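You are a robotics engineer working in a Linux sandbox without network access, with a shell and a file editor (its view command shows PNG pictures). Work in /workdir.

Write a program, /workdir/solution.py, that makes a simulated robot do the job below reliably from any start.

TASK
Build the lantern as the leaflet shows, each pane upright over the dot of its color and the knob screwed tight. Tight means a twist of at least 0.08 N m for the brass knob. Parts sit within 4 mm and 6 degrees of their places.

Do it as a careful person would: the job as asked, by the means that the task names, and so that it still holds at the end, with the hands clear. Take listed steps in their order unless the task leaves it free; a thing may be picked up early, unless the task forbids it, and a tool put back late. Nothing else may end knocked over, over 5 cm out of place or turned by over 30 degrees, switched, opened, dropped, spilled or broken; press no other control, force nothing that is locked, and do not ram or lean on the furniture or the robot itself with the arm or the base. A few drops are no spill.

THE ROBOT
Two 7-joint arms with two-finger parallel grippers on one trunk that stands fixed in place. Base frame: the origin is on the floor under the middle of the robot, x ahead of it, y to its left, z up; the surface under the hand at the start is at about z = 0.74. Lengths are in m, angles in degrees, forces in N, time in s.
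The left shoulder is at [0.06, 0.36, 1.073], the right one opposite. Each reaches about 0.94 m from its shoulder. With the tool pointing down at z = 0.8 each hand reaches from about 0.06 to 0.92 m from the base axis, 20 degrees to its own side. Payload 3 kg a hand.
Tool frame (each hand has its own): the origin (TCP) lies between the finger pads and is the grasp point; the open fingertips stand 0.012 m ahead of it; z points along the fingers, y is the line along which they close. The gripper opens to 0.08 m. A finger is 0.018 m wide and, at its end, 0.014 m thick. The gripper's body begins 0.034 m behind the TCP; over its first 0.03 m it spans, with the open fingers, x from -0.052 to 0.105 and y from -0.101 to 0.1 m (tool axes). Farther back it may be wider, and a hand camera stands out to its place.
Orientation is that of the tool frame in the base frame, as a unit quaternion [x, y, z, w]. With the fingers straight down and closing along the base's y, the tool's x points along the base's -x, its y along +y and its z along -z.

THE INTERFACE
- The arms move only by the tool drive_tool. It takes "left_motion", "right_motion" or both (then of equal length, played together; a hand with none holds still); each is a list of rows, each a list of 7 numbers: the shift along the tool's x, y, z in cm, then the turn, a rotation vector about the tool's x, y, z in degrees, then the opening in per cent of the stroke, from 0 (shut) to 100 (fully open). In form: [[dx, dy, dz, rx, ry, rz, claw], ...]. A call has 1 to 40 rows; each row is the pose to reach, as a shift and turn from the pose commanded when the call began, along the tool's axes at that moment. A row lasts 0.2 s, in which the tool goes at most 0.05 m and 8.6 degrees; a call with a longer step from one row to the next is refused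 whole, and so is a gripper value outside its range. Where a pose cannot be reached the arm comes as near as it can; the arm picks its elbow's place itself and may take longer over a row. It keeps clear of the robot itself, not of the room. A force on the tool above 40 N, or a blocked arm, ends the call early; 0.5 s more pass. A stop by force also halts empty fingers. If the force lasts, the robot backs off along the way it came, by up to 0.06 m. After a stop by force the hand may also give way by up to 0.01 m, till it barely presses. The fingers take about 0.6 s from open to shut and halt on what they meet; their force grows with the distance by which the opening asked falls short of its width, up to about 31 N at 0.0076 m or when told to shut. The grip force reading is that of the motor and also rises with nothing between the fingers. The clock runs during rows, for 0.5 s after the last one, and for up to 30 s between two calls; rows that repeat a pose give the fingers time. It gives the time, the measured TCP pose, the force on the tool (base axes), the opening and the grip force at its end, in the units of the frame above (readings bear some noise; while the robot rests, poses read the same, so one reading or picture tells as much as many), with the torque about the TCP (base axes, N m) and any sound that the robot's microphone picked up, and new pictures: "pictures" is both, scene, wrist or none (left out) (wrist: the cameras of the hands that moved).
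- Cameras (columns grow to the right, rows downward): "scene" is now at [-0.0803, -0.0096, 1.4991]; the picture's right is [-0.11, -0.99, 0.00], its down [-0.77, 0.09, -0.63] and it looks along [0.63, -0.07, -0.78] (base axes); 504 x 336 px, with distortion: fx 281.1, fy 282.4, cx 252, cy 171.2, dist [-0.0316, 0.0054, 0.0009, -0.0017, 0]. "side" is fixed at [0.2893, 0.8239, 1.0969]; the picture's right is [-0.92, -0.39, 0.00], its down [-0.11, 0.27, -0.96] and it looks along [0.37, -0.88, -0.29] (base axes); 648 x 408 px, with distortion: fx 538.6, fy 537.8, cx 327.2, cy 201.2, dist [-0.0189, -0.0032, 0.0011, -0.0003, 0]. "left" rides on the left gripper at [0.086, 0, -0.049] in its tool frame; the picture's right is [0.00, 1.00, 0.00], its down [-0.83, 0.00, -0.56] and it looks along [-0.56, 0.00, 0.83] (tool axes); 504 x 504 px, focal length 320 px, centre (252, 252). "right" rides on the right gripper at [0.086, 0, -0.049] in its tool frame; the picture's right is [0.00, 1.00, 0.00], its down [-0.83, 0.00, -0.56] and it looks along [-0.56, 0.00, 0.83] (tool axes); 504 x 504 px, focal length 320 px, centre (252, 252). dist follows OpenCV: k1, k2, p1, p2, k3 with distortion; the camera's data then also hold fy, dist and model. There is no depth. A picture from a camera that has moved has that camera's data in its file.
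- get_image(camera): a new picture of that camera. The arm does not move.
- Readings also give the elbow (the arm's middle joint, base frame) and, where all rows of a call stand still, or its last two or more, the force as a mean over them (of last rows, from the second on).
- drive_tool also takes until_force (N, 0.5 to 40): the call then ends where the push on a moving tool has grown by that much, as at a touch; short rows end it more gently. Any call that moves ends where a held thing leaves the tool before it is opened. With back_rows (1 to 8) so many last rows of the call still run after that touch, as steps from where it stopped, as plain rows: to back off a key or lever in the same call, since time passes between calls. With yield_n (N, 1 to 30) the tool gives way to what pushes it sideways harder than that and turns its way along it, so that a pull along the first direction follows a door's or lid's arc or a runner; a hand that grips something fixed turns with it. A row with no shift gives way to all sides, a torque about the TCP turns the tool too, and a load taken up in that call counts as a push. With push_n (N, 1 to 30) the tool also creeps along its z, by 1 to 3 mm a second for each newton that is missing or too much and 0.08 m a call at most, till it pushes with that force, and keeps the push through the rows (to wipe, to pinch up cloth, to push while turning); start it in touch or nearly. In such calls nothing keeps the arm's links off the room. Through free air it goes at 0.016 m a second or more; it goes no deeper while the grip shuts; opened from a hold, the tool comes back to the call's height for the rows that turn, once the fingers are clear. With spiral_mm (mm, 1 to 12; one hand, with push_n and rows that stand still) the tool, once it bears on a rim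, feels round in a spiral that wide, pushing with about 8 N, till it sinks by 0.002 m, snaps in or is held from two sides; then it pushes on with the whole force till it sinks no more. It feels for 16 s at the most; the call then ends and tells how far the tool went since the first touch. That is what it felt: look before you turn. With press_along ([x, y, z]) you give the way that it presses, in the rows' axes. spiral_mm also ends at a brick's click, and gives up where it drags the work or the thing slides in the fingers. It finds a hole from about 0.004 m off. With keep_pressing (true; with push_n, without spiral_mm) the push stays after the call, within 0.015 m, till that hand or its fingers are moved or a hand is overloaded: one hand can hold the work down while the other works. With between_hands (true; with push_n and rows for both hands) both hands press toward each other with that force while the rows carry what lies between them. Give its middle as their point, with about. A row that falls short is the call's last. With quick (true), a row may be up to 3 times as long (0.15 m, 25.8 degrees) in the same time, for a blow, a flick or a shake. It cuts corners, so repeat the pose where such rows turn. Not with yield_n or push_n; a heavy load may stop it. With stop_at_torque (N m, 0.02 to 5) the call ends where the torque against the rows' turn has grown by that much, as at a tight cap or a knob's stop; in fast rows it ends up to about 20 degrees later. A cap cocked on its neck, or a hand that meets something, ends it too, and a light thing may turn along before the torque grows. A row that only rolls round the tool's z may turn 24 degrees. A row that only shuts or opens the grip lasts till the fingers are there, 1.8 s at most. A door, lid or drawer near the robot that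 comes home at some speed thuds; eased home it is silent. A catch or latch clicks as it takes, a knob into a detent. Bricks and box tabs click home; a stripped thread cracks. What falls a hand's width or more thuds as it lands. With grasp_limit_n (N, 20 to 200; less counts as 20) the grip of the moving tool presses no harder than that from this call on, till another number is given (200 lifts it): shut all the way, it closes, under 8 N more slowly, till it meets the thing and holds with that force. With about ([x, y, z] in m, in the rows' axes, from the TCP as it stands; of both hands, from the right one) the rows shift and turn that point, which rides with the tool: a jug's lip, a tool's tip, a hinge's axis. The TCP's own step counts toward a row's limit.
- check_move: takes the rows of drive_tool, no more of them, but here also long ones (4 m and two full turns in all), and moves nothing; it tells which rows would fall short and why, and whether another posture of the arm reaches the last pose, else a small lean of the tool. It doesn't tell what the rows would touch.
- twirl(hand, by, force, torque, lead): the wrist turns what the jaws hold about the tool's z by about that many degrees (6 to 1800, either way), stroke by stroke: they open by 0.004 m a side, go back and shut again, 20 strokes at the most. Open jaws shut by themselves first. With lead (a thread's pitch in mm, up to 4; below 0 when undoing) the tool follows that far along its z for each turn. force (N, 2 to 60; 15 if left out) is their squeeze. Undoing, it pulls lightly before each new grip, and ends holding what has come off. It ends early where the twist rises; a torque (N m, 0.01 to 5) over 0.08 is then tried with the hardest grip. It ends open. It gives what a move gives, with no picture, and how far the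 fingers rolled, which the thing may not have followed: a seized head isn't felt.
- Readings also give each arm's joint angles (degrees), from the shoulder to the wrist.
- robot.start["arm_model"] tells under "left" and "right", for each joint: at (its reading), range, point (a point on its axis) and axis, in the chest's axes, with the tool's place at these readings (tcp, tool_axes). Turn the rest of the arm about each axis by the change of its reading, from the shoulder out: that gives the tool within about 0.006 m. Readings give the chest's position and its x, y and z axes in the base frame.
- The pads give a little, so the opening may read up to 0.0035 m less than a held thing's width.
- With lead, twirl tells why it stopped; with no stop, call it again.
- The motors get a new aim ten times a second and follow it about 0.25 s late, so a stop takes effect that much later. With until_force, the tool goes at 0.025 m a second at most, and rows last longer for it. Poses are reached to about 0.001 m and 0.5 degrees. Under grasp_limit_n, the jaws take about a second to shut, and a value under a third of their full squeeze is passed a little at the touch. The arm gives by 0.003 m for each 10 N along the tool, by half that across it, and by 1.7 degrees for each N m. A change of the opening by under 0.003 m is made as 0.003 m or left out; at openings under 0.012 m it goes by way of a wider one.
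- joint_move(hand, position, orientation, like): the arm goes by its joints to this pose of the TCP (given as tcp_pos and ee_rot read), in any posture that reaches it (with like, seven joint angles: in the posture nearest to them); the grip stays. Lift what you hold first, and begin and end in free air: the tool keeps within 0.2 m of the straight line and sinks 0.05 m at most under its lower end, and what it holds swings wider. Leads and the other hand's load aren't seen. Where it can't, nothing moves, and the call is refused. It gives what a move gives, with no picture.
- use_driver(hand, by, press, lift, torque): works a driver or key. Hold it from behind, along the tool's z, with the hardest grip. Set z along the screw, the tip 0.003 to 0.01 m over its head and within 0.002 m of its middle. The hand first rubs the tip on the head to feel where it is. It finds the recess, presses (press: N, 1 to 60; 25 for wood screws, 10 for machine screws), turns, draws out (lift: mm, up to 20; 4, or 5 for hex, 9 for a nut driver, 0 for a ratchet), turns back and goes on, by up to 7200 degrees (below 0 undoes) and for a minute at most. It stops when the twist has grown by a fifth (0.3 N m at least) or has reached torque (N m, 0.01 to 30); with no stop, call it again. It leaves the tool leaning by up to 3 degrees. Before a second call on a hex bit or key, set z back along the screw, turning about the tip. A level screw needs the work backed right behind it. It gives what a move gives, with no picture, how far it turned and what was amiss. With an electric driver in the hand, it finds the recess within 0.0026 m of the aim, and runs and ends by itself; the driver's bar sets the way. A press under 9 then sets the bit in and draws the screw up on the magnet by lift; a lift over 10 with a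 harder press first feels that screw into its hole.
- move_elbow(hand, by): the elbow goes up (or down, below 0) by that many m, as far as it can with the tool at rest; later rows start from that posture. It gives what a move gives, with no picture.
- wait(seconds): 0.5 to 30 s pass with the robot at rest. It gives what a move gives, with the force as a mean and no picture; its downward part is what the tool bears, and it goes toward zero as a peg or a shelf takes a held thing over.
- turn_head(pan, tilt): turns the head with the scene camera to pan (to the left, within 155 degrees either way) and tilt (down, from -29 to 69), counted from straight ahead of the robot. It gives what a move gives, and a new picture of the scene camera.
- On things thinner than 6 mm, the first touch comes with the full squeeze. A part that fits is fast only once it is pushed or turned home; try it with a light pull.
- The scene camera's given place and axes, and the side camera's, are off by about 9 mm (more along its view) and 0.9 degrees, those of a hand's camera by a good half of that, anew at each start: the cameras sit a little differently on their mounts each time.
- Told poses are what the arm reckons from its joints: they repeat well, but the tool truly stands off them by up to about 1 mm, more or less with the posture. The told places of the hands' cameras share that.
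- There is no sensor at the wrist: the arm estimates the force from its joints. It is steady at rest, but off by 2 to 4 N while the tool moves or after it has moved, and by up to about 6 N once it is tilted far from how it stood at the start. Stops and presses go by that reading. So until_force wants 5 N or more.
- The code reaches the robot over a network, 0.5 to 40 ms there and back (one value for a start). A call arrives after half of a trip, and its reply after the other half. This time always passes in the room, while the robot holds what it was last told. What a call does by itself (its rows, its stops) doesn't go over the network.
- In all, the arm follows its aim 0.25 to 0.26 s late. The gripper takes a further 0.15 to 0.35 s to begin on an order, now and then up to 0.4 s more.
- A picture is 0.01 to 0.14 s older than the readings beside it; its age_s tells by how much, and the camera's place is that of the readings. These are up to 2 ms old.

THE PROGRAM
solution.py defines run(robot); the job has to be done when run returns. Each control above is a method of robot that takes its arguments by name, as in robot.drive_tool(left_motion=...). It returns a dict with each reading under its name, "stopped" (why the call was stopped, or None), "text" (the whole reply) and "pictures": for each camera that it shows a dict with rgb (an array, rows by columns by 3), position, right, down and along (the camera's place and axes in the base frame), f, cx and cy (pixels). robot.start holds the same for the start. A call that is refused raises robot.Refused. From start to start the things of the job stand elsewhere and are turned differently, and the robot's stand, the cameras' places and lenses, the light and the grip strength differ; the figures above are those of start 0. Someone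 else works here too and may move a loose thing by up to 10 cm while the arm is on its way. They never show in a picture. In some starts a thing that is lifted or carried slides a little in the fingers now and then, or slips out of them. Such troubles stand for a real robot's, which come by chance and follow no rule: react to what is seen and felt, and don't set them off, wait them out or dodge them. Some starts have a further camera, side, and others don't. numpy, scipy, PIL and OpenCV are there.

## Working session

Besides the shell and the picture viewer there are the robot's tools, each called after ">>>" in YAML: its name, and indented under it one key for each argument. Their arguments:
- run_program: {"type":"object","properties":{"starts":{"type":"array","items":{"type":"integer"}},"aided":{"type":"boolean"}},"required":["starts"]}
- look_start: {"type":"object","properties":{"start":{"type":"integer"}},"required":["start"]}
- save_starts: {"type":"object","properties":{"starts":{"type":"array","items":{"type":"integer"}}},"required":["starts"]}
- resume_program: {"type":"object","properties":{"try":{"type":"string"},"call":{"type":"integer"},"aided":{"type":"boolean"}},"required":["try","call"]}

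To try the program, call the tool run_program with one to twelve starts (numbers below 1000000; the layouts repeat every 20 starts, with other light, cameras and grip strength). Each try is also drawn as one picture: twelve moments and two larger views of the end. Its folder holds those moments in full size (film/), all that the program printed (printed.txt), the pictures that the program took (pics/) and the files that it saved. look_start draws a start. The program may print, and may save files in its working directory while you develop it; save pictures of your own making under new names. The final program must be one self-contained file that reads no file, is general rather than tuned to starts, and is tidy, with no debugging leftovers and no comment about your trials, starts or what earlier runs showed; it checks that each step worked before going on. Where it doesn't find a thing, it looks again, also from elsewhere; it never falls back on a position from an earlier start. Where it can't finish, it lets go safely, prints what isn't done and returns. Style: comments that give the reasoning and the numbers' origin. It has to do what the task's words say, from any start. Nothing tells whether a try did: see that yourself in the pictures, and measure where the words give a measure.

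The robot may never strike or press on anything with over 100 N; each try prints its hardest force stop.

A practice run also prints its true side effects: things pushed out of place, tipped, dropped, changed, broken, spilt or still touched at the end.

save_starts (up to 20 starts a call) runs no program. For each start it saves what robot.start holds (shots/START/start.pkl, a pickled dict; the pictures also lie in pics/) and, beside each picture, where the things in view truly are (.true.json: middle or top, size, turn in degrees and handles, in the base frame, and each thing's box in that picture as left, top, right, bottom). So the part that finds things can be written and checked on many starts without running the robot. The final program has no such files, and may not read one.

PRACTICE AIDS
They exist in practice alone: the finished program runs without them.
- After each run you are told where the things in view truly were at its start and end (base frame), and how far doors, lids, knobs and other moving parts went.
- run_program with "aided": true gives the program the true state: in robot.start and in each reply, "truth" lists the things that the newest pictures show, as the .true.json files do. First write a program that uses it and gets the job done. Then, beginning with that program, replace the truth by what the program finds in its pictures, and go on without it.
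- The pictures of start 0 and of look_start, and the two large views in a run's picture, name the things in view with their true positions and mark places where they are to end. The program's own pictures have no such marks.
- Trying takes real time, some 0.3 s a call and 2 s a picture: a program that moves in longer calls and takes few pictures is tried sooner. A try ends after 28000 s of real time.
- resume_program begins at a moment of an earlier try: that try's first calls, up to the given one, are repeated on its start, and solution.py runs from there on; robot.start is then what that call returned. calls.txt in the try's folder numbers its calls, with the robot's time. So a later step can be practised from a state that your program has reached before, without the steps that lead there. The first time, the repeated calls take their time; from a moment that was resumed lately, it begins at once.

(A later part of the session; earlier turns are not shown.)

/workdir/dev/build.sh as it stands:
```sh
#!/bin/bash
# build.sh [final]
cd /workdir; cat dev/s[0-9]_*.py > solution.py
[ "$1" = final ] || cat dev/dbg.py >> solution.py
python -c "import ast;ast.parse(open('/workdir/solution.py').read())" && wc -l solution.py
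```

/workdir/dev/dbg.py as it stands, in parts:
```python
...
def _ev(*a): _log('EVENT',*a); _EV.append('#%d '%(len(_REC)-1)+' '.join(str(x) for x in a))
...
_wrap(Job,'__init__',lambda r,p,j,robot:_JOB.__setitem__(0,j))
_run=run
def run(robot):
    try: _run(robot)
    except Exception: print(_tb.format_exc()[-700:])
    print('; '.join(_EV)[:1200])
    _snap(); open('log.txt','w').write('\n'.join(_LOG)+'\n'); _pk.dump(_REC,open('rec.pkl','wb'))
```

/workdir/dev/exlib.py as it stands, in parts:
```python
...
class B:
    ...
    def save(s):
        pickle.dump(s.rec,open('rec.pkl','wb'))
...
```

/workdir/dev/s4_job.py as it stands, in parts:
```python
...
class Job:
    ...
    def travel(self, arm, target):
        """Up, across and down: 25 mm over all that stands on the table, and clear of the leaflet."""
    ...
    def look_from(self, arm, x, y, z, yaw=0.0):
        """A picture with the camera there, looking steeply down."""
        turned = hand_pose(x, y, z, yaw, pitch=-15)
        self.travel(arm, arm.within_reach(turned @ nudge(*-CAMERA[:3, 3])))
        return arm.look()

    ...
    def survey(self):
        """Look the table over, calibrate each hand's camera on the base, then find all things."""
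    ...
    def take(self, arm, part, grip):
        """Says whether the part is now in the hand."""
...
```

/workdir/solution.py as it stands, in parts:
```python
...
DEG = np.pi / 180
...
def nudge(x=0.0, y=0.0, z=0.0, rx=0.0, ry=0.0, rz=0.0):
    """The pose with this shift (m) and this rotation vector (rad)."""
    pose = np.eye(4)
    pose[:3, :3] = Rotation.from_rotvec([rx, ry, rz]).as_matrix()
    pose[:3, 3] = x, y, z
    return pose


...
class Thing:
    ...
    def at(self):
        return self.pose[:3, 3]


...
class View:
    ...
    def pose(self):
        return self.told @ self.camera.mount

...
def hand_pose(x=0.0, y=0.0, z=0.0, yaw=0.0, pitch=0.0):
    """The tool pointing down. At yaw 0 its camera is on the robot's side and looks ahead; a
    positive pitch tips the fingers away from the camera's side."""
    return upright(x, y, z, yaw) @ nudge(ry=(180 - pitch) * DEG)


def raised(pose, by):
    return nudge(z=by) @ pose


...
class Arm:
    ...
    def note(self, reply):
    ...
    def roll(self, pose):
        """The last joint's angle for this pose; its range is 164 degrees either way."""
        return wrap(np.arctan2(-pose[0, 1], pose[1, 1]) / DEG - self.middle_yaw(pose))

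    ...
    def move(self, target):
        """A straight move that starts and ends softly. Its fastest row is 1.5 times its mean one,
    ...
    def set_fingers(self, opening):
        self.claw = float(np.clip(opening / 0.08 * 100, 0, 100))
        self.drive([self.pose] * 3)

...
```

```bash
cd /workdir; python - <<'E'
p='dev/dbg.py'; s=open(p).read()
s=s.replace('''_run=run
def run(robot):
    try: _run(robot)
''','''class _Count:
    def __init__(s,r): s.r=r; s.n=_STATE['n'] if _STATE else 0
    def __getattr__(s,k):
        f=getattr(s.r,k)
        if k in ('start','Refused'): return f
        def g(*a,**kw):
            s.n+=1; return f(*a,**kw)
        return g
def _things(j): return [j.base,j.leaflet,j.cup,j.light,j.frame,j.roof,j.knob,*j.posts,*j.panes,j.post_group[0],j.pane_group[0]]
def _dump(tag):
    j=_JOB[0]; T=_things(j); ix=lambda L:[T.index(t) for t in L]
    d=dict(n=j.robot.n,things=[{k:v for k,v in vars(t).items() if k in('name','colours','pose','seat')} for t in T],scene=ix(j.scene),groups=[ix(g) for g in j.groups],dots=j.dots,
        active=j.active and j.active.name,arms=[dict(claw=a.claw,held=a.held and T.index(a.held),hold=a.hold,offset=a.offset,pairs=a.pairs,mount=a.camera.mount,grey=a.camera.grey) for a in j.arms])
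    _pk.dump(d,open('state_%s.pkl'%tag,'wb')); _ev('state',tag,'call',j.robot.n)
def _restore(j):
    d=_STATE; T=_things(j)
    for t,v in zip(T,d['things']): vars(t).update(v)
    j.scene=[T[i] for i in d['scene']]; j.dots=d['dots']
    while len(j.groups)<len(d['groups']): j.groups.append([])
    for g,v in zip(j.groups,d['groups']): g[:]=[T[i] for i in v]
    for a,v in zip(j.arms,d['arms']):
        a.claw,a.hold,a.offset,a.pairs,a.camera.mount,a.camera.grey=v['claw'],v['hold'],v['offset'],v['pairs'],v['mount'],v['grey']; a.held=None if v['held'] is None else T[v['held']]
        if a.name==d['active']: j.active=a
        a.note(j.robot.start)
_STATE=None
_LAB=None
_run=run
def run(robot):
    robot=_Count(robot)
    try: (_LAB or _run)(robot)
''')
s=s.replace("print('; '.join(_EV)[:1200])","print('; '.join(_EV)[:1500])")
open(p,'w').write(s)
open('dev/lab.sh','w').write('''#!/bin/bash
# lab.sh labfile [state.pkl]: program + debug hooks + a lab routine, with a saved state embedded
cd /workdir; cat dev/s[0-9]_*.py dev/dbg.py > solution.py
[ -n "$2" ] && python -c "
import base64,pickle,sys;b=open('$2','rb').read();print('_STATE=_pk.loads(__import__(\\"base64\\").b64decode(%r))'%base64.b64encode(b));print('call',pickle.loads(b)['n'],file=sys.stderr)" >> solution.py
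cat $1 >> solution.py
python -c "import ast;ast.parse(open('/workdir/solution.py').read())"
''')
open('dev/l1.py','w').write('''
def _LAB(robot):
    j=Job(robot); j.survey(); arm=j.right
    pane=min(j.panes,key=lambda p:p.at[0])
    grip=min((g for g in pane.grips if abs(g[2,0])<.01),key=lambda g:abs(arm.roll(pane.pose@g)))
    print(j.take(arm,pane,grip))
    T=hand_pose(0.46,-0.20,0.74+0.11,90)
    j.travel(arm,raised(T,0.02)); arm.move(T@nudge(rx=-12*DEG)); arm.held=None; j.scene.remove(pane); arm.set_fingers(0.07); arm.move(raised(T,0.12))
    for x,y in ((0.3,-0.2),(0.3,-0.55),(0.25,0)): j.look_from(arm,x,y,1.1)
    robot.turn_head(pan=-30,tilt=60); arm.note(robot.wait(seconds=.5))
    _dump('a')
''')
E
chmod +x dev/lab.sh; dev/lab.sh dev/l1.py
```

```text
(no output)
```

>>> run_program:
  starts: [13]

```text
start 13: the program ran to its end; ended at 134 s after 92 calls; force stops 0; side effects: none; picture: runs/029_start13/film.png
truly, at the start (base frame, m): lantern base middle [0.688, -0.024, 0.752], turned 1.0 degrees; brass cup middle [0.7, 0.108, 0.75], turned 12.0 degrees; battery tea light middle [0.468, -0.454, 0.763], turned 94.0 degrees; grooved post middle [0.751, 0.351, 0.807], turned -120.0 degrees; grooved post middle [0.726, 0.307, 0.807], turned 150.0 degrees; grooved post middle [0.701, 0.264, 0.807], turned -120.0 degrees; grooved post middle [0.676, 0.221, 0.807], turned 150.0 degrees; red heart pane middle [0.705, -0.218, 0.794], turned -88.0 degrees; yellow star pane middle [0.625, -0.22, 0.794], turned -88.0 degrees; green fir pane middle [0.745, -0.217, 0.794], turned -88.0 degrees; blue flower pane middle [0.665, -0.219, 0.794], turned -88.0 degrees; top frame middle [0.519, 0.313, 0.749], turned 131.0 degrees; copper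 roof middle [0.597, -0.411, 0.771], turned 125.0 degrees; brass knob middle [0.527, -0.027, 0.755], turned -152.0 degrees; post block middle [0.713, 0.286, 0.75], turned -120.0 degrees; pane block middle [0.685, -0.219, 0.749], turned -88.0 degrees
truly, at the end (base frame, m): lantern base middle [0.688, -0.024, 0.752], turned 1.0 degrees; brass cup middle [0.7, 0.108, 0.75], turned 12.0 degrees; battery tea light middle [0.468, -0.454, 0.763], turned 94.0 degrees; grooved post middle [0.751, 0.351, 0.807], turned -120.0 degrees; grooved post middle [0.726, 0.307, 0.807], turned 150.0 degrees; grooved post middle [0.701, 0.264, 0.807], turned -120.0 degrees; grooved post middle [0.676, 0.221, 0.807], turned 150.0 degrees; red heart pane middle [0.705, -0.218, 0.794], turned -88.0 degrees; yellow star pane middle [0.464, -0.233, 0.741], turned -87.0 degrees; green fir pane middle [0.745, -0.217, 0.794], turned -88.0 degrees; blue flower pane middle [0.665, -0.219, 0.794], turned -88.0 degrees; top frame middle [0.519, 0.313, 0.749], turned 131.0 degrees; copper roof middle [0.597, -0.411, 0.771], turned 125.0 degrees; brass knob middle [0.527, -0.027, 0.755], turned -152.0 degrees
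True
#16 state a call 92
```

```bash
cd /workdir; ls runs/029_start13/pics | tail -8; python - <<'E'
from PIL import Image
import glob
f=sorted(glob.glob('runs/029_start13/pics/*.png'))[-4:]
o=Image.new('RGB',(1512,504))
for i,k in enumerate((0,1,3)): o.paste(Image.open(f[k]),(504*i,0))
o.save('/tmp/a.png')
E
```

```text
099_right.json
099_right.png
103_right.json
103_right.png
109_right.json
109_right.png
110_scene.json
110_scene.png
```

View /tmp/a.png

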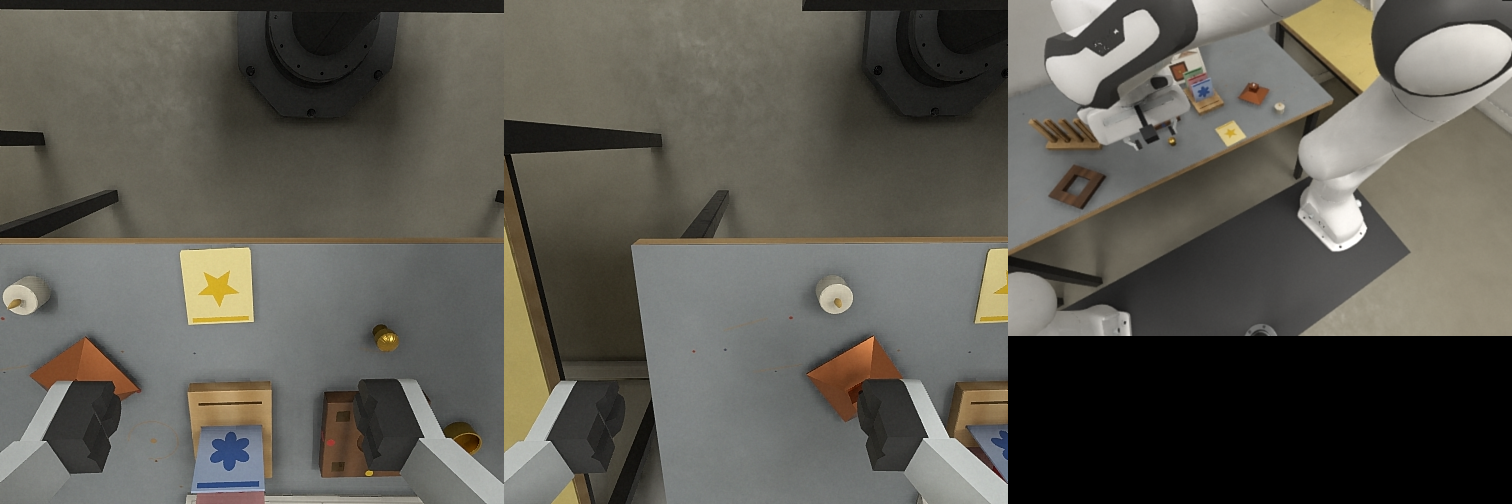

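```bash
cd /workdir; ls dev runs | head -100; wc -l dev/*.py; cat dev/build.sh dev/lab.sh; cat dev/s1_geometry.py
```

```text
dev:
build.sh
dbg.py
e1.py
e2.py
e3.py
e4.py
e5.py
e6.py
exlib.py
l1.py
lab.sh
meas.py
mont.py
refine.py
s1_geometry.py
s2_vision.py
s3_arm.py
s4_job.py
see.py
showrec.py
tools.py

runs:
002_start0
003_start0
004_start0
005_start0
006_start1
006_start10
006_start13
006_start17
006_start2
006_start3
006_start5
006_start7
007_start1
008_start0
008_start2
009_start0
010_start0
011_start0
011_start2
012_start0
013_start0
014_start0
015_start0
016_start0
017_start0
018_start1
018_start2
018_start3
018_start4
018_start5
018_start6
018_start7
018_start8
019_start8
020_start6
021_start6
022_start6
023_start6
024_start6
025_start2
025_start6
026_start1
026_start2
026_start3
026_start4
026_start5
026_start6
026_start7
026_start8
027_start10
027_start11
027_start12
027_start13
027_start14
027_start15
027_start16
027_start17
027_start18
027_start19
027_start20
027_start9
028_start9
029_start13
   91 dev/dbg.py
   23 dev/e1.py
   17 dev/e2.py
   14 dev/e3.py
   54 dev/e4.py
   29 dev/e5.py
   18 dev/e6.py
   36 dev/exlib.py
   11 dev/l1.py
   78 dev/meas.py
   11 dev/mont.py
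   43 dev/refine.py
  257 dev/s1_geometry.py
  366 dev/s2_vision.py
  158 dev/s3_arm.py
  388 dev/s4_job.py
   39 dev/see.py
   15 dev/showrec.py
   31 dev/tools.py
 1679 total
#!/bin/bash
# build.sh [final]
cd /workdir; cat dev/s[0-9]_*.py > solution.py
[ "$1" = final ] || cat dev/dbg.py >> solution.py
python -c "import ast;ast.parse(open('/workdir/solution.py').read())" && wc -l solution.py
#!/bin/bash
# lab.sh labfile [state.pkl]: program + debug hooks + a lab routine, with a saved state embedded
cd /workdir; cat dev/s[0-9]_*.py dev/dbg.py > solution.py
[ -n "$2" ] && python -c "
import base64,pickle,sys;b=open('$2','rb').read();print('_STATE=_pk.loads(__import__(\"base64\").b64decode(%r))'%base64.b64encode(b));print('call',pickle.loads(b)['n'],file=sys.stderr)" >> solution.py
cat $1 >> solution.py
python -c "import ast;ast.parse(open('/workdir/solution.py').read())"
import itertools

import cv2
import numpy as np
from scipy.optimize import least_squares
from scipy.spatial import ConvexHull
from scipy.spatial.transform import Rotation

MM = 0.001
DEG = np.pi / 180
TABLE = 0.74                        # height of the table top, from the task


# ----------------------------------------------------------------------------------------------
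# Poses are 4 x 4 matrices; a yaw is in degrees about the vertical.
# ----------------------------------------------------------------------------------------------

def nudge(x=0.0, y=0.0, z=0.0, rx=0.0, ry=0.0, rz=0.0):
    """The pose with this shift (m) and this rotation vector (rad)."""
    pose = np.eye(4)
    pose[:3, :3] = Rotation.from_rotvec([rx, ry, rz]).as_matrix()
    pose[:3, 3] = x, y, z
    return pose


def upright(x=0.0, y=0.0, z=0.0, yaw=0.0):
    return nudge(x, y, z, rz=yaw * DEG)


def inverse(pose):
    return np.linalg.inv(pose)


def between(a, b):
    """The six numbers of the nudge, in a's axes, that leads from a to b."""
    step = inverse(a) @ b
    return np.r_[step[:3, 3], Rotation.from_matrix(step[:3, :3]).as_rotvec()]


def apply(pose, points):
    return np.asarray(points, float) @ pose[:3, :3].T + pose[:3, 3]


def yaw_of(pose):
    return np.arctan2(pose[1, 0], pose[0, 0]) / DEG


def wrap(angle, period=360.0):
    return (angle + period / 2) % period - period / 2


def unit(v):
    return v / (np.linalg.norm(v, axis=-1, keepdims=True) + 1e-12)


# ----------------------------------------------------------------------------------------------
# Models of the parts. Sizes are in mm, measured from calibrated close-ups; the origin of each
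# lies in the middle of its underside.
# ----------------------------------------------------------------------------------------------

UP = np.array([0.0, 0.0, 1.0])


def square(z, hx, hy=None, x=0.0, y=0.0):
    hy = hx if hy is None else hy
    return np.array([[x + hx, y - hy, z], [x + hx, y + hy, z], [x - hx, y + hy, z], [x - hx, y - hy, z]])


def bevelled(hx, hy, height, bevel):
    """The rings of a box with all its edges bevelled."""
    def ring(z, inset):
        corners = square(z, hx - inset, hy - inset)
        return np.array([corner + unit(corners[(i + k) % 4] - corner) * bevel for i, corner in enumerate(corners) for k in (-1, 1)])

    return ring(0, bevel), ring(bevel, 0), ring(height - bevel, 0), ring(height, bevel)


def circle(z, r, x=0.0, y=0.0, n=36):
    a = np.arange(n) * 2 * np.pi / n
    return np.stack([x + r * np.cos(a), y + r * np.sin(a), np.full(n, z)], 1)


class Shape:
    """What a camera can see of a part: points along its edges, points on its skin, and the convex
    solids that hide whatever lies behind them."""

    def __init__(self, spacing):
        self.spacing = spacing
        self.edges = np.zeros((0, 14))      # point, direction, the two faces' normals, is a crease, weight
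        self.skin = np.zeros((0, 6))        # point, normal
        self.solids = []                    # planes (normal, offset) of each convex solid
        self.corners = np.zeros((0, 3))

    def line(self, a, b, normal, other=None, crease=True, arc=False):
        """The points of a straight edge share their error, so a long edge must not outvote the
        short ones at its ends: each weighs about the same. An arc is a small piece of a ring."""
        a, b = np.asarray(a, float), np.asarray(b, float)
        if np.linalg.norm(b - a) < 2.5 and not arc:
            return
        n = max(1 if arc else 3, int(np.linalg.norm(b - a) / self.spacing))
        points = (a + (b - a) * ((np.arange(n) + 0.5) / n)[:, None]) * MM
        rest = np.r_[unit(b - a), normal, normal if other is None else other, crease, (1.0 if arc else 3.0 * n ** 0.33) / n]
        self.edges = np.vstack([self.edges, np.hstack([points, np.tile(rest, (n, 1))])])

    def mark(self, ring, normal=UP):
        """A closed outline on a face: a hole's rim or a painted dot."""
        for a, b in zip(ring, np.roll(ring, -1, 0)):
            self.line(a, b, normal, arc=len(ring) > 4)

    def solid(self, *rings):
        points = np.vstack(rings) * MM
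        self.solids.append(np.unique(ConvexHull(points).equations.round(6), axis=0))
        self.corners = np.vstack([self.corners, points])

    def patch(self, quad, normal):
        a, b, c, d = quad
        steps = [(np.arange(n) + 0.5) / n for n in
                 (max(1, int(np.linalg.norm(p - a) / (3 * self.spacing))) for p in (b, d))]
        points = [(a + (b - a) * s) * (1 - t) + (d + (c - d) * s) * t for s in steps[0] for t in steps[1]]
        self.skin = np.vstack([self.skin, np.hstack([np.array(points) * MM, np.tile(normal, (len(points), 1))])])

    def loft(self, *rings, top=True, sharp=True):
        """A convex solid through these level rings, from the bottom up. Rounded sides, and edges
        that are not sharp, show truly only where they turn away from the camera."""
        self.solid(*rings)
        n = len(rings[0])
        sides = [unit(np.cross(np.roll(lo, -1, 0) - lo, hi - lo)) for lo, hi in zip(rings, rings[1:])]
        faces = [np.tile(-UP, (n, 1))] + sides + [np.tile(UP, (n, 1))]
        for k, ring in enumerate(rings):
            for i in range(n):
                j = (i + 1) % n
                if faces[k][i] @ faces[k + 1][i] < 0.999:
                    self.line(ring[i], ring[j], faces[k][i], faces[k + 1][i], sharp, arc=n > 8)
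                if k < len(sides):
                    self.line(ring[i], rings[k + 1][i], sides[k][i - 1], sides[k][i], crease=n == 4)
                    self.patch([ring[i], ring[j], rings[k + 1][j], rings[k + 1][i]], sides[k][i])
        if top:
            self.patch(rings[-1][::n // 4], UP)
        return self


SOCKET = 46.0           # the posts' sockets, from the base's middle along each of its axes
DOT = 59.5              # the coloured dots, likewise
BASE_TOP, POST_TOP, PANE_TOP, FRAME_TOP = 24.0, 125.0, 98.0, 18.0
SIDES = np.array([[1, 0], [0, 1], [-1, 0], [0, -1]])


def base_shape():
    shape = Shape(3.0).loft(*bevelled(68, 68, BASE_TOP, 1.0), sharp=False)
    shape.mark(circle(BASE_TOP, 23.4))
    for x, y in SIDES:
        shape.mark(square(BASE_TOP, 9.1, x=SOCKET * (x - y), y=SOCKET * (x + y)))
        shape.mark(circle(BASE_TOP + 0.4, 5.5, DOT * x, DOT * y, n=16))
    return shape


def frame_shape():
    shape = Shape(3.0)
    outer, inner = square(0, 64), square(0, 33)
    lid = FRAME_TOP * UP
    for i, out in enumerate(np.c_[SIDES, np.zeros(4)]):
        j, before = (i + 1) % 4, np.cross(out, UP)
        rail = np.array([outer[i], outer[j], inner[j], inner[i]])
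        shape.solid(rail, rail + lid)
        shape.patch(rail + lid, UP)
        shape.line(outer[i], outer[i] + lid, out, before)
        for ring, normal in ((outer, out), (inner, -out)):
            shape.line(ring[i], ring[j], normal, -UP)
            shape.line(ring[i] + lid, ring[j] + lid, normal, UP)
    return shape


def post_shape():
    """Chamfered at both ends; grooves 4 wide and 5 deep run down its +x and +y faces."""
    shape = Shape(2.0).loft(square(0, 7), square(3, 9), square(122, 9), square(POST_TOP, 7))
    for out, across in ((np.eye(3)[0], np.eye(3)[1]), (np.eye(3)[1], np.eye(3)[0])):
        floor = 4 * out + POST_TOP * UP
        shape.line(floor - 2 * across, floor + 2 * across, UP)
        for lip in (2 * across, -2 * across):
            shape.line(9 * out + lip + 3 * UP, 9 * out + lip + 122 * UP, out)
            shape.line(floor + lip, floor + lip + 3 * out, UP)
    return shape


def pane_shape():
    """It spans its x axis; the two lower corners are clipped."""
    return Shape(1.5).loft(square(0, 38.5, 1.5), square(4, 41, 1.5), square(PANE_TOP, 41, 1.5))


def roof_shape():
    """A chamfered spigot that drops into the frame, the pyramid, the chimney and the stud."""
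    shape = Shape(2.5).loft(square(8, 50), square(10, 50), square(33, 18), top=False)
    shape.loft(square(33, 15), square(52.5, 15))
    shape.solid(square(0, 30), square(8, 32.5))
    return shape.loft(circle(52.5, 2.9, n=16), circle(61, 2.9, n=16), circle(62, 2.1, n=16), top=False, sharp=False)


def cup_shape():
    """The rim is chamfered inside. Only what lies under that chamfer hides anything."""
    shape = Shape(2.0).loft(circle(0, 21.6), circle(1.4, 23), circle(19, 23), sharp=False)
    shape.edges = shape.edges[shape.edges[:, 2] < 18.5 * MM]
    shape.mark(circle(20, 23.1))
    shape.mark(circle(20, 21))
    throat = circle(18, 20)
    for a, b in zip(throat, np.roll(throat, -1, 0)):
        shape.line(a, b, -unit((a + b) * [1, 1, 0]), arc=True)
    shape.solids = []
    shape.solid(circle(0, 21.6), circle(1.4, 23), circle(17.5, 23))
    return shape


def light_shape():
    shape = Shape(2.0).loft(circle(0, 17.5), circle(1.5, 19), circle(26.2, 19), circle(27.2, 18), sharp=False)
    shape.solid(circle(27.2, 2, n=8), circle(34, 4.5, n=8), circle(46, 1, n=8))
    return shape


def knob_shape():
    """A neck, a fluted head and a smooth dome."""
    shape = Shape(2.0).loft(circle(0, 9.8), circle(12, 6.6), top=False, sharp=False)
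    shape.loft(circle(12, 10.1), circle(15.1, 13.2), circle(25.1, 13.2), circle(28, 10.8), circle(30, 7.5), circle(31.3, 3.8), sharp=False)
    shape.edges[np.abs(shape.edges[:, 2] - 25.1 * MM) < 0.01 * MM, 12] = 1
    return shape


def block_shape(hx, hy, height):
    return Shape(3.0).loft(*bevelled(hx, hy, height, 1.0), sharp=False)


def leaflet_shape():
    """A board of 420 x 300 that leans back by 30 degrees; its origin lies under its front edge."""
    foot, head = square(3, 2, 210, x=1), square(264, 2, 210, x=152)
    shape, normal = Shape(6.0), np.array([-np.cos(30 * DEG), 0, 0.5])
    face = np.array([foot[2], foot[3], head[3], head[2]])
    shape.solid(foot, head, square(0, 2, 210, x=193))
    shape.mark(face, normal)
    shape.patch(face, normal)
    return shape


def finger_shape(width):
    """Both fingers in the tool's axes, a millimetre too large, so that their outline is never
    taken for an edge of a part."""
    shape, gap = Shape(3.0), width / MM / 2 + 0.3
    for side in (1, -1):
        shape.solid(square(13, 10, 7.6, y=side * (gap + 7.6)), square(-45, 13, 17, y=side * (gap + 17)))
    return shape


class Thing:
    def __init__(self, name, shape, colours=(), pose=None):
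        self.name, self.shape, self.colours = name, shape, colours
        self.pose = upright(z=TABLE) if pose is None else pose

    @property
    def at(self):
        return self.pose[:3, 3]
```

```bash
cd /workdir; cat dev/s2_vision.py
```

```text
# ----------------------------------------------------------------------------------------------
# Seeing: a model is laid over a picture and moved till its edges lie on the picture's edges.
# ----------------------------------------------------------------------------------------------

# Each colour is a line in the plane (log red/green, log green/blue), counted from the table's own
# colour, which cancels the light and the white balance: its two ends and its width, as measured on
# the parts from shade to highlight. A pane's line runs from its pale glass to its printed picture.
COLOURS = {
    "dark wood": (0.24, 0.18, 0.32, 0.31, 0.04), "light wood": (0.20, 0.32, 0.30, 0.48, 0.035),
    "copper": (0.38, 0.33, 0.58, 0.55, 0.05), "brass": (0.19, 0.55, 0.33, 1.30, 0.07),
    "white": (0.045, 0.08, 0.07, 0.125, 0.028), "paper": (0.045, 0.06, 0.06, 0.10, 0.025),
    "red": (0.30, 0.08, 0.95, 0.07, 0.06), "yellow": (0.11, 0.33, 0.21, 1.12, 0.045),
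    "green": (-0.08, 0.18, -0.54, 0.51, 0.05), "blue": (-0.03, -0.10, -0.34, -0.48, 0.04)}
PANE_COLOURS = ("red", "yellow", "green", "blue")


def sample(image, uv):
    """The image's values at the pixel places uv (any shape, the last axis column and row)."""
    flat = np.asarray(uv, np.float32).reshape(-1, 2)
    rows = np.pad(flat, ((0, 1024 - len(flat) % 1024), (0, 0))).reshape(-1, 1024, 2)
    values = cv2.remap(image, rows, None, cv2.INTER_LINEAR).reshape(-1, *image.shape[2:])
    return values[:len(flat)].reshape(*uv.shape[:-1], *image.shape[2:])


class Camera:
    """What is learnt about a hand's camera. All its views share it, so a later calibration also
    improves the pictures taken before it."""

    def __init__(self):
        self.mount = np.eye(4)      # the correction of the told pose
        self.grey = None            # the table's place in the colour plane


class View:
    """A picture of a hand's camera, taken with the tool at `tool` and its fingers `width` apart."""

    def __init__(self, picture, camera, tool, width):
        self.told = np.eye(4)
        axes = np.stack([picture["right"], picture["down"], picture["along"]], 1)
        self.told[:3, :3] = Rotation.from_matrix(axes).as_matrix()
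        self.told[:3, 3] = picture["position"]
        self.camera = camera
        self.f, self.centre = picture["f"], np.array([picture["cx"], picture["cy"]]) - 0.5
        self.rgb = np.asarray(picture["rgb"], np.float32)
        self.size = np.array(self.rgb.shape[1::-1])
        self.fingers = Thing("fingers", finger_shape(width), pose=tool)
        self.cache = {}

    @property
    def pose(self):
        return self.told @ self.camera.mount

    def project(self, points):
        local = (points - self.pose[:3, 3]) @ self.pose[:3, :3]
        return local[..., :2] / np.maximum(local[..., 2:], 1e-3) * self.f + self.centre

    def inside(self, uv, margin=4):
        return ((uv > margin) & (uv < self.size - 1 - margin)).all(-1)

    def sees(self, points, things):
        """Which points lie in the picture with no thing and no finger in front of them."""
        seen = self.inside(self.project(points))
        for thing in [self.fingers, *things]:
            index = np.flatnonzero(seen)
            back = inverse(thing.pose)
            start, eye = apply(back, points[index]), apply(back, self.pose[:3, 3])
            for planes in thing.shape.solids:
                # Clip each line of sight to the solid, shrunk so that it does not hide its own skin.
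                near = start @ planes[:, :3].T + planes[:, 3] + 0.15 * MM
                far = eye @ planes[:, :3].T + planes[:, 3] + 0.15 * MM
                cut = near / np.where(near == far, 1e-12, near - far)
                enter = np.where(near > 0, np.where(far > 0, 2.0, cut), 0.0).max(1)
                leave = np.where((near <= 0) & (far > 0), cut, 1.0).min(1)
                seen[index[enter < leave]] = False
        return seen

    def edges_of(self, things, scene):
        """The points, directions and weights of the things' edges that this camera can see."""
        points, directions, weights = [], [], []
        for thing in things:
            edges = thing.shape.edges
            sight = unit(apply(inverse(thing.pose), self.pose[:3, 3]) - edges[:, :3])
            first, second = (sight * edges[:, 6:9]).sum(1) > 0.03, (sight * edges[:, 9:12]).sum(1) > 0.03
            edges = edges[np.where(edges[:, 12] > 0, first | second, first != second)]
            points.append(apply(thing.pose, edges[:, :3]))
            directions.append(edges[:, 3:6] @ thing.pose[:3, :3].T)
            weights.append(edges[:, 13])
        points, directions, weights = np.vstack(points), np.vstack(directions), np.concatenate(weights)
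        seen = self.sees(points, {*things, *scene})
        return points[seen], directions[seen], weights[seen]

    def skin_of(self, thing, scene):
        """The pixels of the thing's skin that this camera can see."""
        skin = thing.shape.skin
        sight = unit(apply(inverse(thing.pose), self.pose[:3, 3]) - skin[:, :3])
        points = apply(thing.pose, skin[(sight * skin[:, 3:]).sum(1) > 0.15, :3])
        return self.project(points[self.sees(points, {thing, *scene})])

    def across(self, points, directions):
        """The edge points' pixels, and the unit vectors across the edges there."""
        uv = self.project(points)
        along = unit(self.project(points + directions * MM) - uv)
        return uv, np.stack([-along[..., 1], along[..., 0]], -1)

    def slopes(self):
        """The colour gradients in units of this picture's own grain. The square root evens out
        the contrast between dark and bright parts."""
        if "slopes" not in self.cache:
            image = cv2.GaussianBlur(np.sqrt(self.rgb + 10), (0, 0), 0.5)
            gx, gy = cv2.Scharr(image, -1, 1, 0), cv2.Scharr(image, -1, 0, 1)
            grain = max(np.median(np.linalg.norm(gx, axis=2)), 1.5)
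            self.cache["slopes"] = gx / grain, gy / grain
        return self.cache["slopes"]

    def nearest_edges(self, uv, normals, reach):
        """For each point, how far across (pixels) the best edge within reach lies, and its strength
        between 0 and 1."""
        steps = np.arange(-reach - 1, reach + 1.01, 0.5)
        line = uv[:, None] + steps[:, None] * normals[:, None]
        along = np.stack([normals[:, 1], -normals[:, 0]], 1)[:, None]
        gx, gy = (sum(sample(g, line + k * along) for k in (-1, 0, 1)) / 3 for g in self.slopes())
        slope = np.linalg.norm(gx * normals[:, None, :1] + gy * normals[:, None, 1:], axis=2)
        before, here, after = slope[:, :-4], slope[:, 2:-2], slope[:, 4:]
        peak = (here >= slope[:, 1:-3]) & (here > slope[:, 3:-1])
        strength = peak * here ** 2 / (here ** 2 + 4.0 ** 2)
        best = np.argmax(strength * here ** 0.25 * np.exp(-0.5 * (steps[2:-2] / reach) ** 2), 1)
        before, here, after, strength = (a[np.arange(len(uv)), best] for a in (before, here, after, strength))
        shift = 0.5 * (before - after) / np.minimum(before - 2 * here + after, -1e-6)
        return steps[2:-2][best] + np.clip(shift, -0.6, 0.6), strength

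    def edge_field(self, blur):
        """Per pixel, the edge direction as a double-angle vector whose length saturates at 1."""
        if blur not in self.cache:
            gx, gy = self.slopes()
            xx, yy, xy = (gx * gx).sum(2), (gy * gy).sum(2), (gx * gy).sum(2)
            field = np.dstack([xx - yy, 2 * xy]) / (xx + yy + 5.0 ** 2)[..., None]
            self.cache[blur] = cv2.GaussianBlur(field, (0, 0), blur)
        return self.cache[blur]

    def tints(self):
        """Each pixel's place in the colour plane."""
        if "tints" not in self.cache:
            self.cache["tints"] = -np.diff(np.log(cv2.GaussianBlur(self.rgb, (0, 0), 0.8) + 8), axis=2)
        return self.cache["tints"]

    def learn_grey(self):
        """In a wide view, the table is the coolest large surface."""
        uv = self.project(np.mgrid[0.25:0.8:0.008, -0.6:0.6:0.008, TABLE:TABLE:1j].reshape(3, -1).T)
        below = sample(cv2.GaussianBlur(self.tints(), (0, 0), 2), uv[self.inside(uv)])
        warmth = below.sum(1)
        self.camera.grey = np.median(below[warmth < np.percentile(warmth, 25) + 0.03], 0)

    def likeness(self, colours, uv):
        """How well the pixels uv match the best of these colours, from 0 to 1."""
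        tints, best = sample(self.tints(), uv) - self.camera.grey, 0.0
        for colour in colours:
            *ends, width = COLOURS[colour]
            offset, span = tints - ends[:2], np.subtract(ends[2:], ends[:2])
            offset = offset - np.clip(offset @ span / (span @ span), 0, 1)[..., None] * span
            best = np.maximum(best, np.exp(-0.5 * (offset ** 2).sum(-1) / width ** 2))
        return best


def move_together(things, change):
    for thing in things:
        thing.pose = change @ thing.pose


def fit(things, views, scene, spread, reaches=(3, 2, 1.5), about=None):
    """Move the things as one body till their edges lie on those in the views (Gauss-Newton with
    robust weights). spread is how far each of the six freedoms of the pose `about` (else the first
    thing's) may be off; 0 holds it. Gives the share of the visible edges found within a pixel."""
    body = origin = things[0].pose if about is None else about
    spread = np.asarray(spread, float)
    found = 0.0
    for reach in reaches:
        matches = []
        for view in views:
            points, directions, weights = view.edges_of(things, scene)
            if len(points) >= 5:
                uv, normals = view.across(points, directions)
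                offset, strength = view.nearest_edges(uv, normals, reach)
                matches.append((view, apply(inverse(body), points), normals, uv + offset[:, None] * normals, strength, weights))
        if not matches:
            return 0.0
        strength, weights = (np.concatenate([match[k] for match in matches]) for k in (4, 5))
        for _ in range(4):
            rows, misses = [], []
            for view, local, normals, target, _, _ in matches:
                to_camera = inverse(view.pose) @ body
                seen = apply(to_camera, local)
                misses.append(((target - view.project(apply(body, local))) * normals).sum(1))
                slope = np.c_[normals, -(normals * seen[:, :2]).sum(1) / seen[:, 2]] * view.f / seen[:, 2:]
                slope = slope @ to_camera[:3, :3]
                rows.append(np.hstack([slope, np.cross(local, slope)]))
            rows, miss = np.vstack(rows) * spread, np.concatenate(misses)
            weight = weights * strength / (1 + (miss / (0.3 * reach)) ** 2) ** 2
            gone = between(origin, body) / np.where(spread > 0, spread, np.inf)
            step = np.linalg.solve(rows.T * weight @ rows + np.eye(6), rows.T @ (weight * miss) - gone)
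            moved = body @ nudge(*step * spread)
            move_together(things, moved @ inverse(body))
            body = moved
        found = float(np.average((np.abs(miss) < 1.0) & (strength > 0.3), weights=weights))
    return found


def search(things, views, scene, changes, blur, about=None):
    """Try all these changes (rows of six, in the axes of `about`) and keep the one under which the
    things' edges meet the most edges in the views. Gives that score."""
    origin = things[0].pose if about is None else about
    changes = np.asarray(changes, float)
    turns = origin[:3, :3] @ Rotation.from_rotvec(changes[:, 3:]).as_matrix()
    places = apply(origin, changes[:, :3])
    total, count = np.zeros(len(changes)), 0
    for view in views:
        points, directions, weights = view.edges_of(things, scene)
        if len(points) < 10:
            continue
        keep = np.searchsorted(np.cumsum(weights), (np.arange(160) + 0.5) / 160 * weights.sum())
        local, heading = apply(inverse(origin), points[keep]), directions[keep] @ origin[:3, :3]
        uv, normals = view.across(local @ turns.transpose(0, 2, 1) + places[:, None], heading @ turns.transpose(0, 2, 1))
        field = sample(view.edge_field(blur), uv)
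        nx, ny = normals[..., 0], normals[..., 1]
        total += (field[..., 0] * (nx * nx - ny * ny) + field[..., 1] * 2 * nx * ny).mean(1) * weights.sum()
        count += weights.sum()
    if not count:
        return 0.0
    move_together(things, origin @ nudge(*changes[np.argmax(total)]) @ inverse(origin))
    return total.max() / count


def grid(**ranges):
    """All changes with each named freedom (x, y, z, rx, ry, rz) within (half range, step)."""
    axes = [np.arange(-round(ranges[k][0] / ranges[k][1]), round(ranges[k][0] / ranges[k][1]) + 1) * ranges[k][1]
            if k in ranges else [0.0] for k in ("x", "y", "z", "rx", "ry", "rz")]
    return np.array(list(itertools.product(*axes)))


def colour_share(things, views, scene, colours=None):
    """The share of the things' visible skin that has their colour (or these colours)."""
    matches = [view.likeness(colours or thing.colours, view.skin_of(thing, scene)) > 0.25
               for view in views for thing in things]
    matches = np.concatenate(matches)
    return float(matches.mean()) if len(matches) >= 3 else 0.0


def level_at(thing):
    """A level pose at the thing's place: the axes in which it slides and turns on the table."""
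    return upright(*apply(thing.pose, thing.shape.corners).mean(0)[:2], TABLE)


ON_TABLE = np.array([5 * MM, 5 * MM, 0, 0, 0, 5 * DEG])

# A plan of all the table that the arms reach, and a good way beyond.
CELL = 4 * MM
PLAN = np.moveaxis(np.indices((240, 400)), 0, -1) * CELL + [0.10, -0.80]


def colour_plan(views, colours, height):
    """How well each cell of the plan, taken at this height over the table, shows these colours."""
    size = PLAN.shape[:2]
    points = np.dstack([PLAN, np.full(size, TABLE + height)])
    total, views_here = np.zeros(size), np.full(size, 0.3)
    for view in views:
        seen = view.sees(points.reshape(-1, 3), []).reshape(size)
        total[seen] += view.likeness(colours, view.project(points[seen]))
        views_here += seen
    return (total / views_here).astype(np.float32)


def mean_under(plan, points, yaw):
    """For each cell, the plan's mean under these points, set down there and turned by yaw."""
    index = np.round(apply(upright(yaw=yaw), points)[:, :2] / CELL).astype(int)
    half = np.abs(index).max()
    kernel = np.zeros((2 * half + 1,) * 2, np.float32)
    np.add.at(kernel, tuple((index + half).T), 1 / len(points))
    return cv2.filter2D(plan, -1, kernel, borderType=cv2.BORDER_CONSTANT)


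def likely_places(things, views, scene, yaws, count=6):
    """Poses for level_at(things[0]) at which the things' bodies fill up with their colours, and the
    table round them does not. Each layer of 20 mm is looked up at its own height."""
    skin = apply(inverse(level_at(things[0])), np.vstack([apply(t.pose, t.shape.skin[:, :3]) for t in things]))
    layers = (skin[:, 2] // 0.02).clip(0)
    colours = {colour for thing in things for colour in thing.colours}
    plans = {layer: colour_plan(views, colours, skin[layers == layer, 2].mean()) for layer in np.unique(layers)}
    around = np.mgrid[-0.2:0.2:CELL, -0.2:0.2:CELL, 0:1].reshape(3, -1).T
    walls = ConvexHull(skin[:, :2]).equations
    ring = around[np.abs((around[:, :2] @ walls[:, :2].T + walls[:, 2]).max(1) - 15 * MM) < 6 * MM]
    scores = np.array([sum(mean_under(plan, skin[layers == layer], yaw) * np.mean(layers == layer) for layer, plan in plans.items())
                       - mean_under(plans[min(plans)], ring, yaw) for yaw in yaws])
    for other in scene:
        # No two things stand in the same spot.
        outline = np.round((apply(other.pose, other.shape.corners)[:, :2] - PLAN[0, 0]) / CELL).astype(np.int32)
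        scores *= cv2.fillConvexPoly(np.ones(PLAN.shape[:2], np.uint8), cv2.convexHull(outline[:, ::-1].copy()), 0)
    best = scores.max()
    for _ in range(count):
        k, i, j = np.unravel_index(np.argmax(scores), scores.shape)
        if scores[k, i, j] < max(0.1, 0.4 * best):
            return
        yield upright(*PLAN[i, j], TABLE, yaws[k])
        scores[max(0, k - 1):k + 2, max(0, i - 4):i + 5, max(0, j - 4):j + 5] = 0


def locate(things, views, scene, yaws, height=0.0):
    """Look for the things, as one body, anywhere on the table and turned by any of these yaws, and
    leave them at the best place. height is how far the cameras may be off along their view. Gives
    the quality: the share of edges found times the share of skin of the right colour."""
    others = [thing for thing in scene if thing not in things]
    origin, start = level_at(things[0]), [thing.pose for thing in things]
    turn = (10 * DEG, 2.5 * DEG) if len(yaws) > 1 else (0, 1)
    best, best_poses = 0.0, start
    for place in list(likely_places(things, views, others, yaws)):
        for thing, pose in zip(things, start):
            thing.pose = place @ inverse(origin) @ pose
        search(things, views, others, grid(x=(15 * MM, 3 * MM), y=(15 * MM, 3 * MM), rz=turn), 1.8, level_at(things[0]))
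        spread = ON_TABLE * [1, 1, 0, 0, 0, len(yaws) > 1] + [0, 0, height, 0, 0, 0]
        quality = fit(things, views, others, spread, (4, 3, 2, 1.5), level_at(things[0]))
        quality *= colour_share(things, views, [*others, *things])
        if quality > best:
            best, best_poses = quality, [thing.pose for thing in things]
    for thing, pose in zip(things, best_poses):
        thing.pose = pose
    return best


def locate_leaflet(leaflet, views, scene, behind):
    """The wall may have the paper's colour too, so look for the board's foot, at an x over `behind`:
    a strip of paper 420 mm long, with bare table before it and beyond both its ends."""
    paper, yaws = colour_plan(views, leaflet.colours, 5 * MM), range(-30, 31, 3)
    strip = np.mgrid[0.004:0.03:CELL, -0.208:0.209:CELL, 0:1].reshape(3, -1).T
    end = strip[np.abs(strip[:, 1]) < 15 * MM]
    ends = np.vstack([end + [0, 0.235, 0], end - [0, 0.235, 0]])
    scores = np.array([mean_under(paper, strip, yaw) - mean_under(paper, strip * [-1, 1, 1], yaw)
                       - mean_under(paper, ends, yaw) for yaw in yaws])
    k, i, j = np.unravel_index(np.argmax(scores * (PLAN[..., 0] > behind)), scores.shape)
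    leaflet.pose = upright(*PLAN[i, j], TABLE, yaws[k])
    search([leaflet], views, scene, grid(x=(6 * MM, 3 * MM), y=(36 * MM, 3 * MM), rz=(3 * DEG, 1 * DEG)), 1.8)
    return fit([leaflet], views, scene, ON_TABLE, (4, 3, 2))


def calibrate(base, views, scene):
    """Find how this hand's camera truly sits, from views of the base: only the right mount makes
    the base stand level on the table, at one and the same place, in all of them. Gives the
    largest disagreement that is left (m)."""
    top, sightings = nudge(z=BASE_TOP * MM), []
    for view in views:
        copy = Thing(base.name, base.shape, base.colours, base.pose)
        search([copy], [view], scene, grid(x=(0.024, 0.003), y=(0.024, 0.003), z=(0.018, 0.006)), 2.5)
        if fit([copy], [view], scene, np.repeat([0.01, 1.5 * DEG], 3), (5, 3, 2, 1.5), copy.pose @ top) < 0.6:
            return np.inf
        sightings.append(inverse(view.pose) @ copy.pose @ top)

    def misfit(x):
        stands = upright(x[0], x[1], TABLE, x[2]) @ top
        # The arm is off by about 0.7 mm; a picture tells a tilt to 0.35 and a turn to 0.12 degrees.
        rows = [between(stands, view.told @ nudge(*x[3:]) @ seen) / np.r_[[0.7 * MM] * 3, np.array([0.35, 0.35, 0.12]) * DEG]
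                for view, seen in zip(views, sightings)]
        return np.concatenate(rows + [x[3:] / np.repeat([8 * MM, 0.6 * DEG], 3)])

    x = least_squares(misfit, [*base.at[:2], yaw_of(base.pose), 0, 0, 0, 0, 0, 0], x_scale="jac").x
    left = np.abs(misfit(x)[:-6].reshape(-1, 6)[:, :3]).max() * 0.7 * MM
    views[0].camera.mount, base.pose = nudge(*x[3:]), upright(x[0], x[1], TABLE, x[2])
    return left
```

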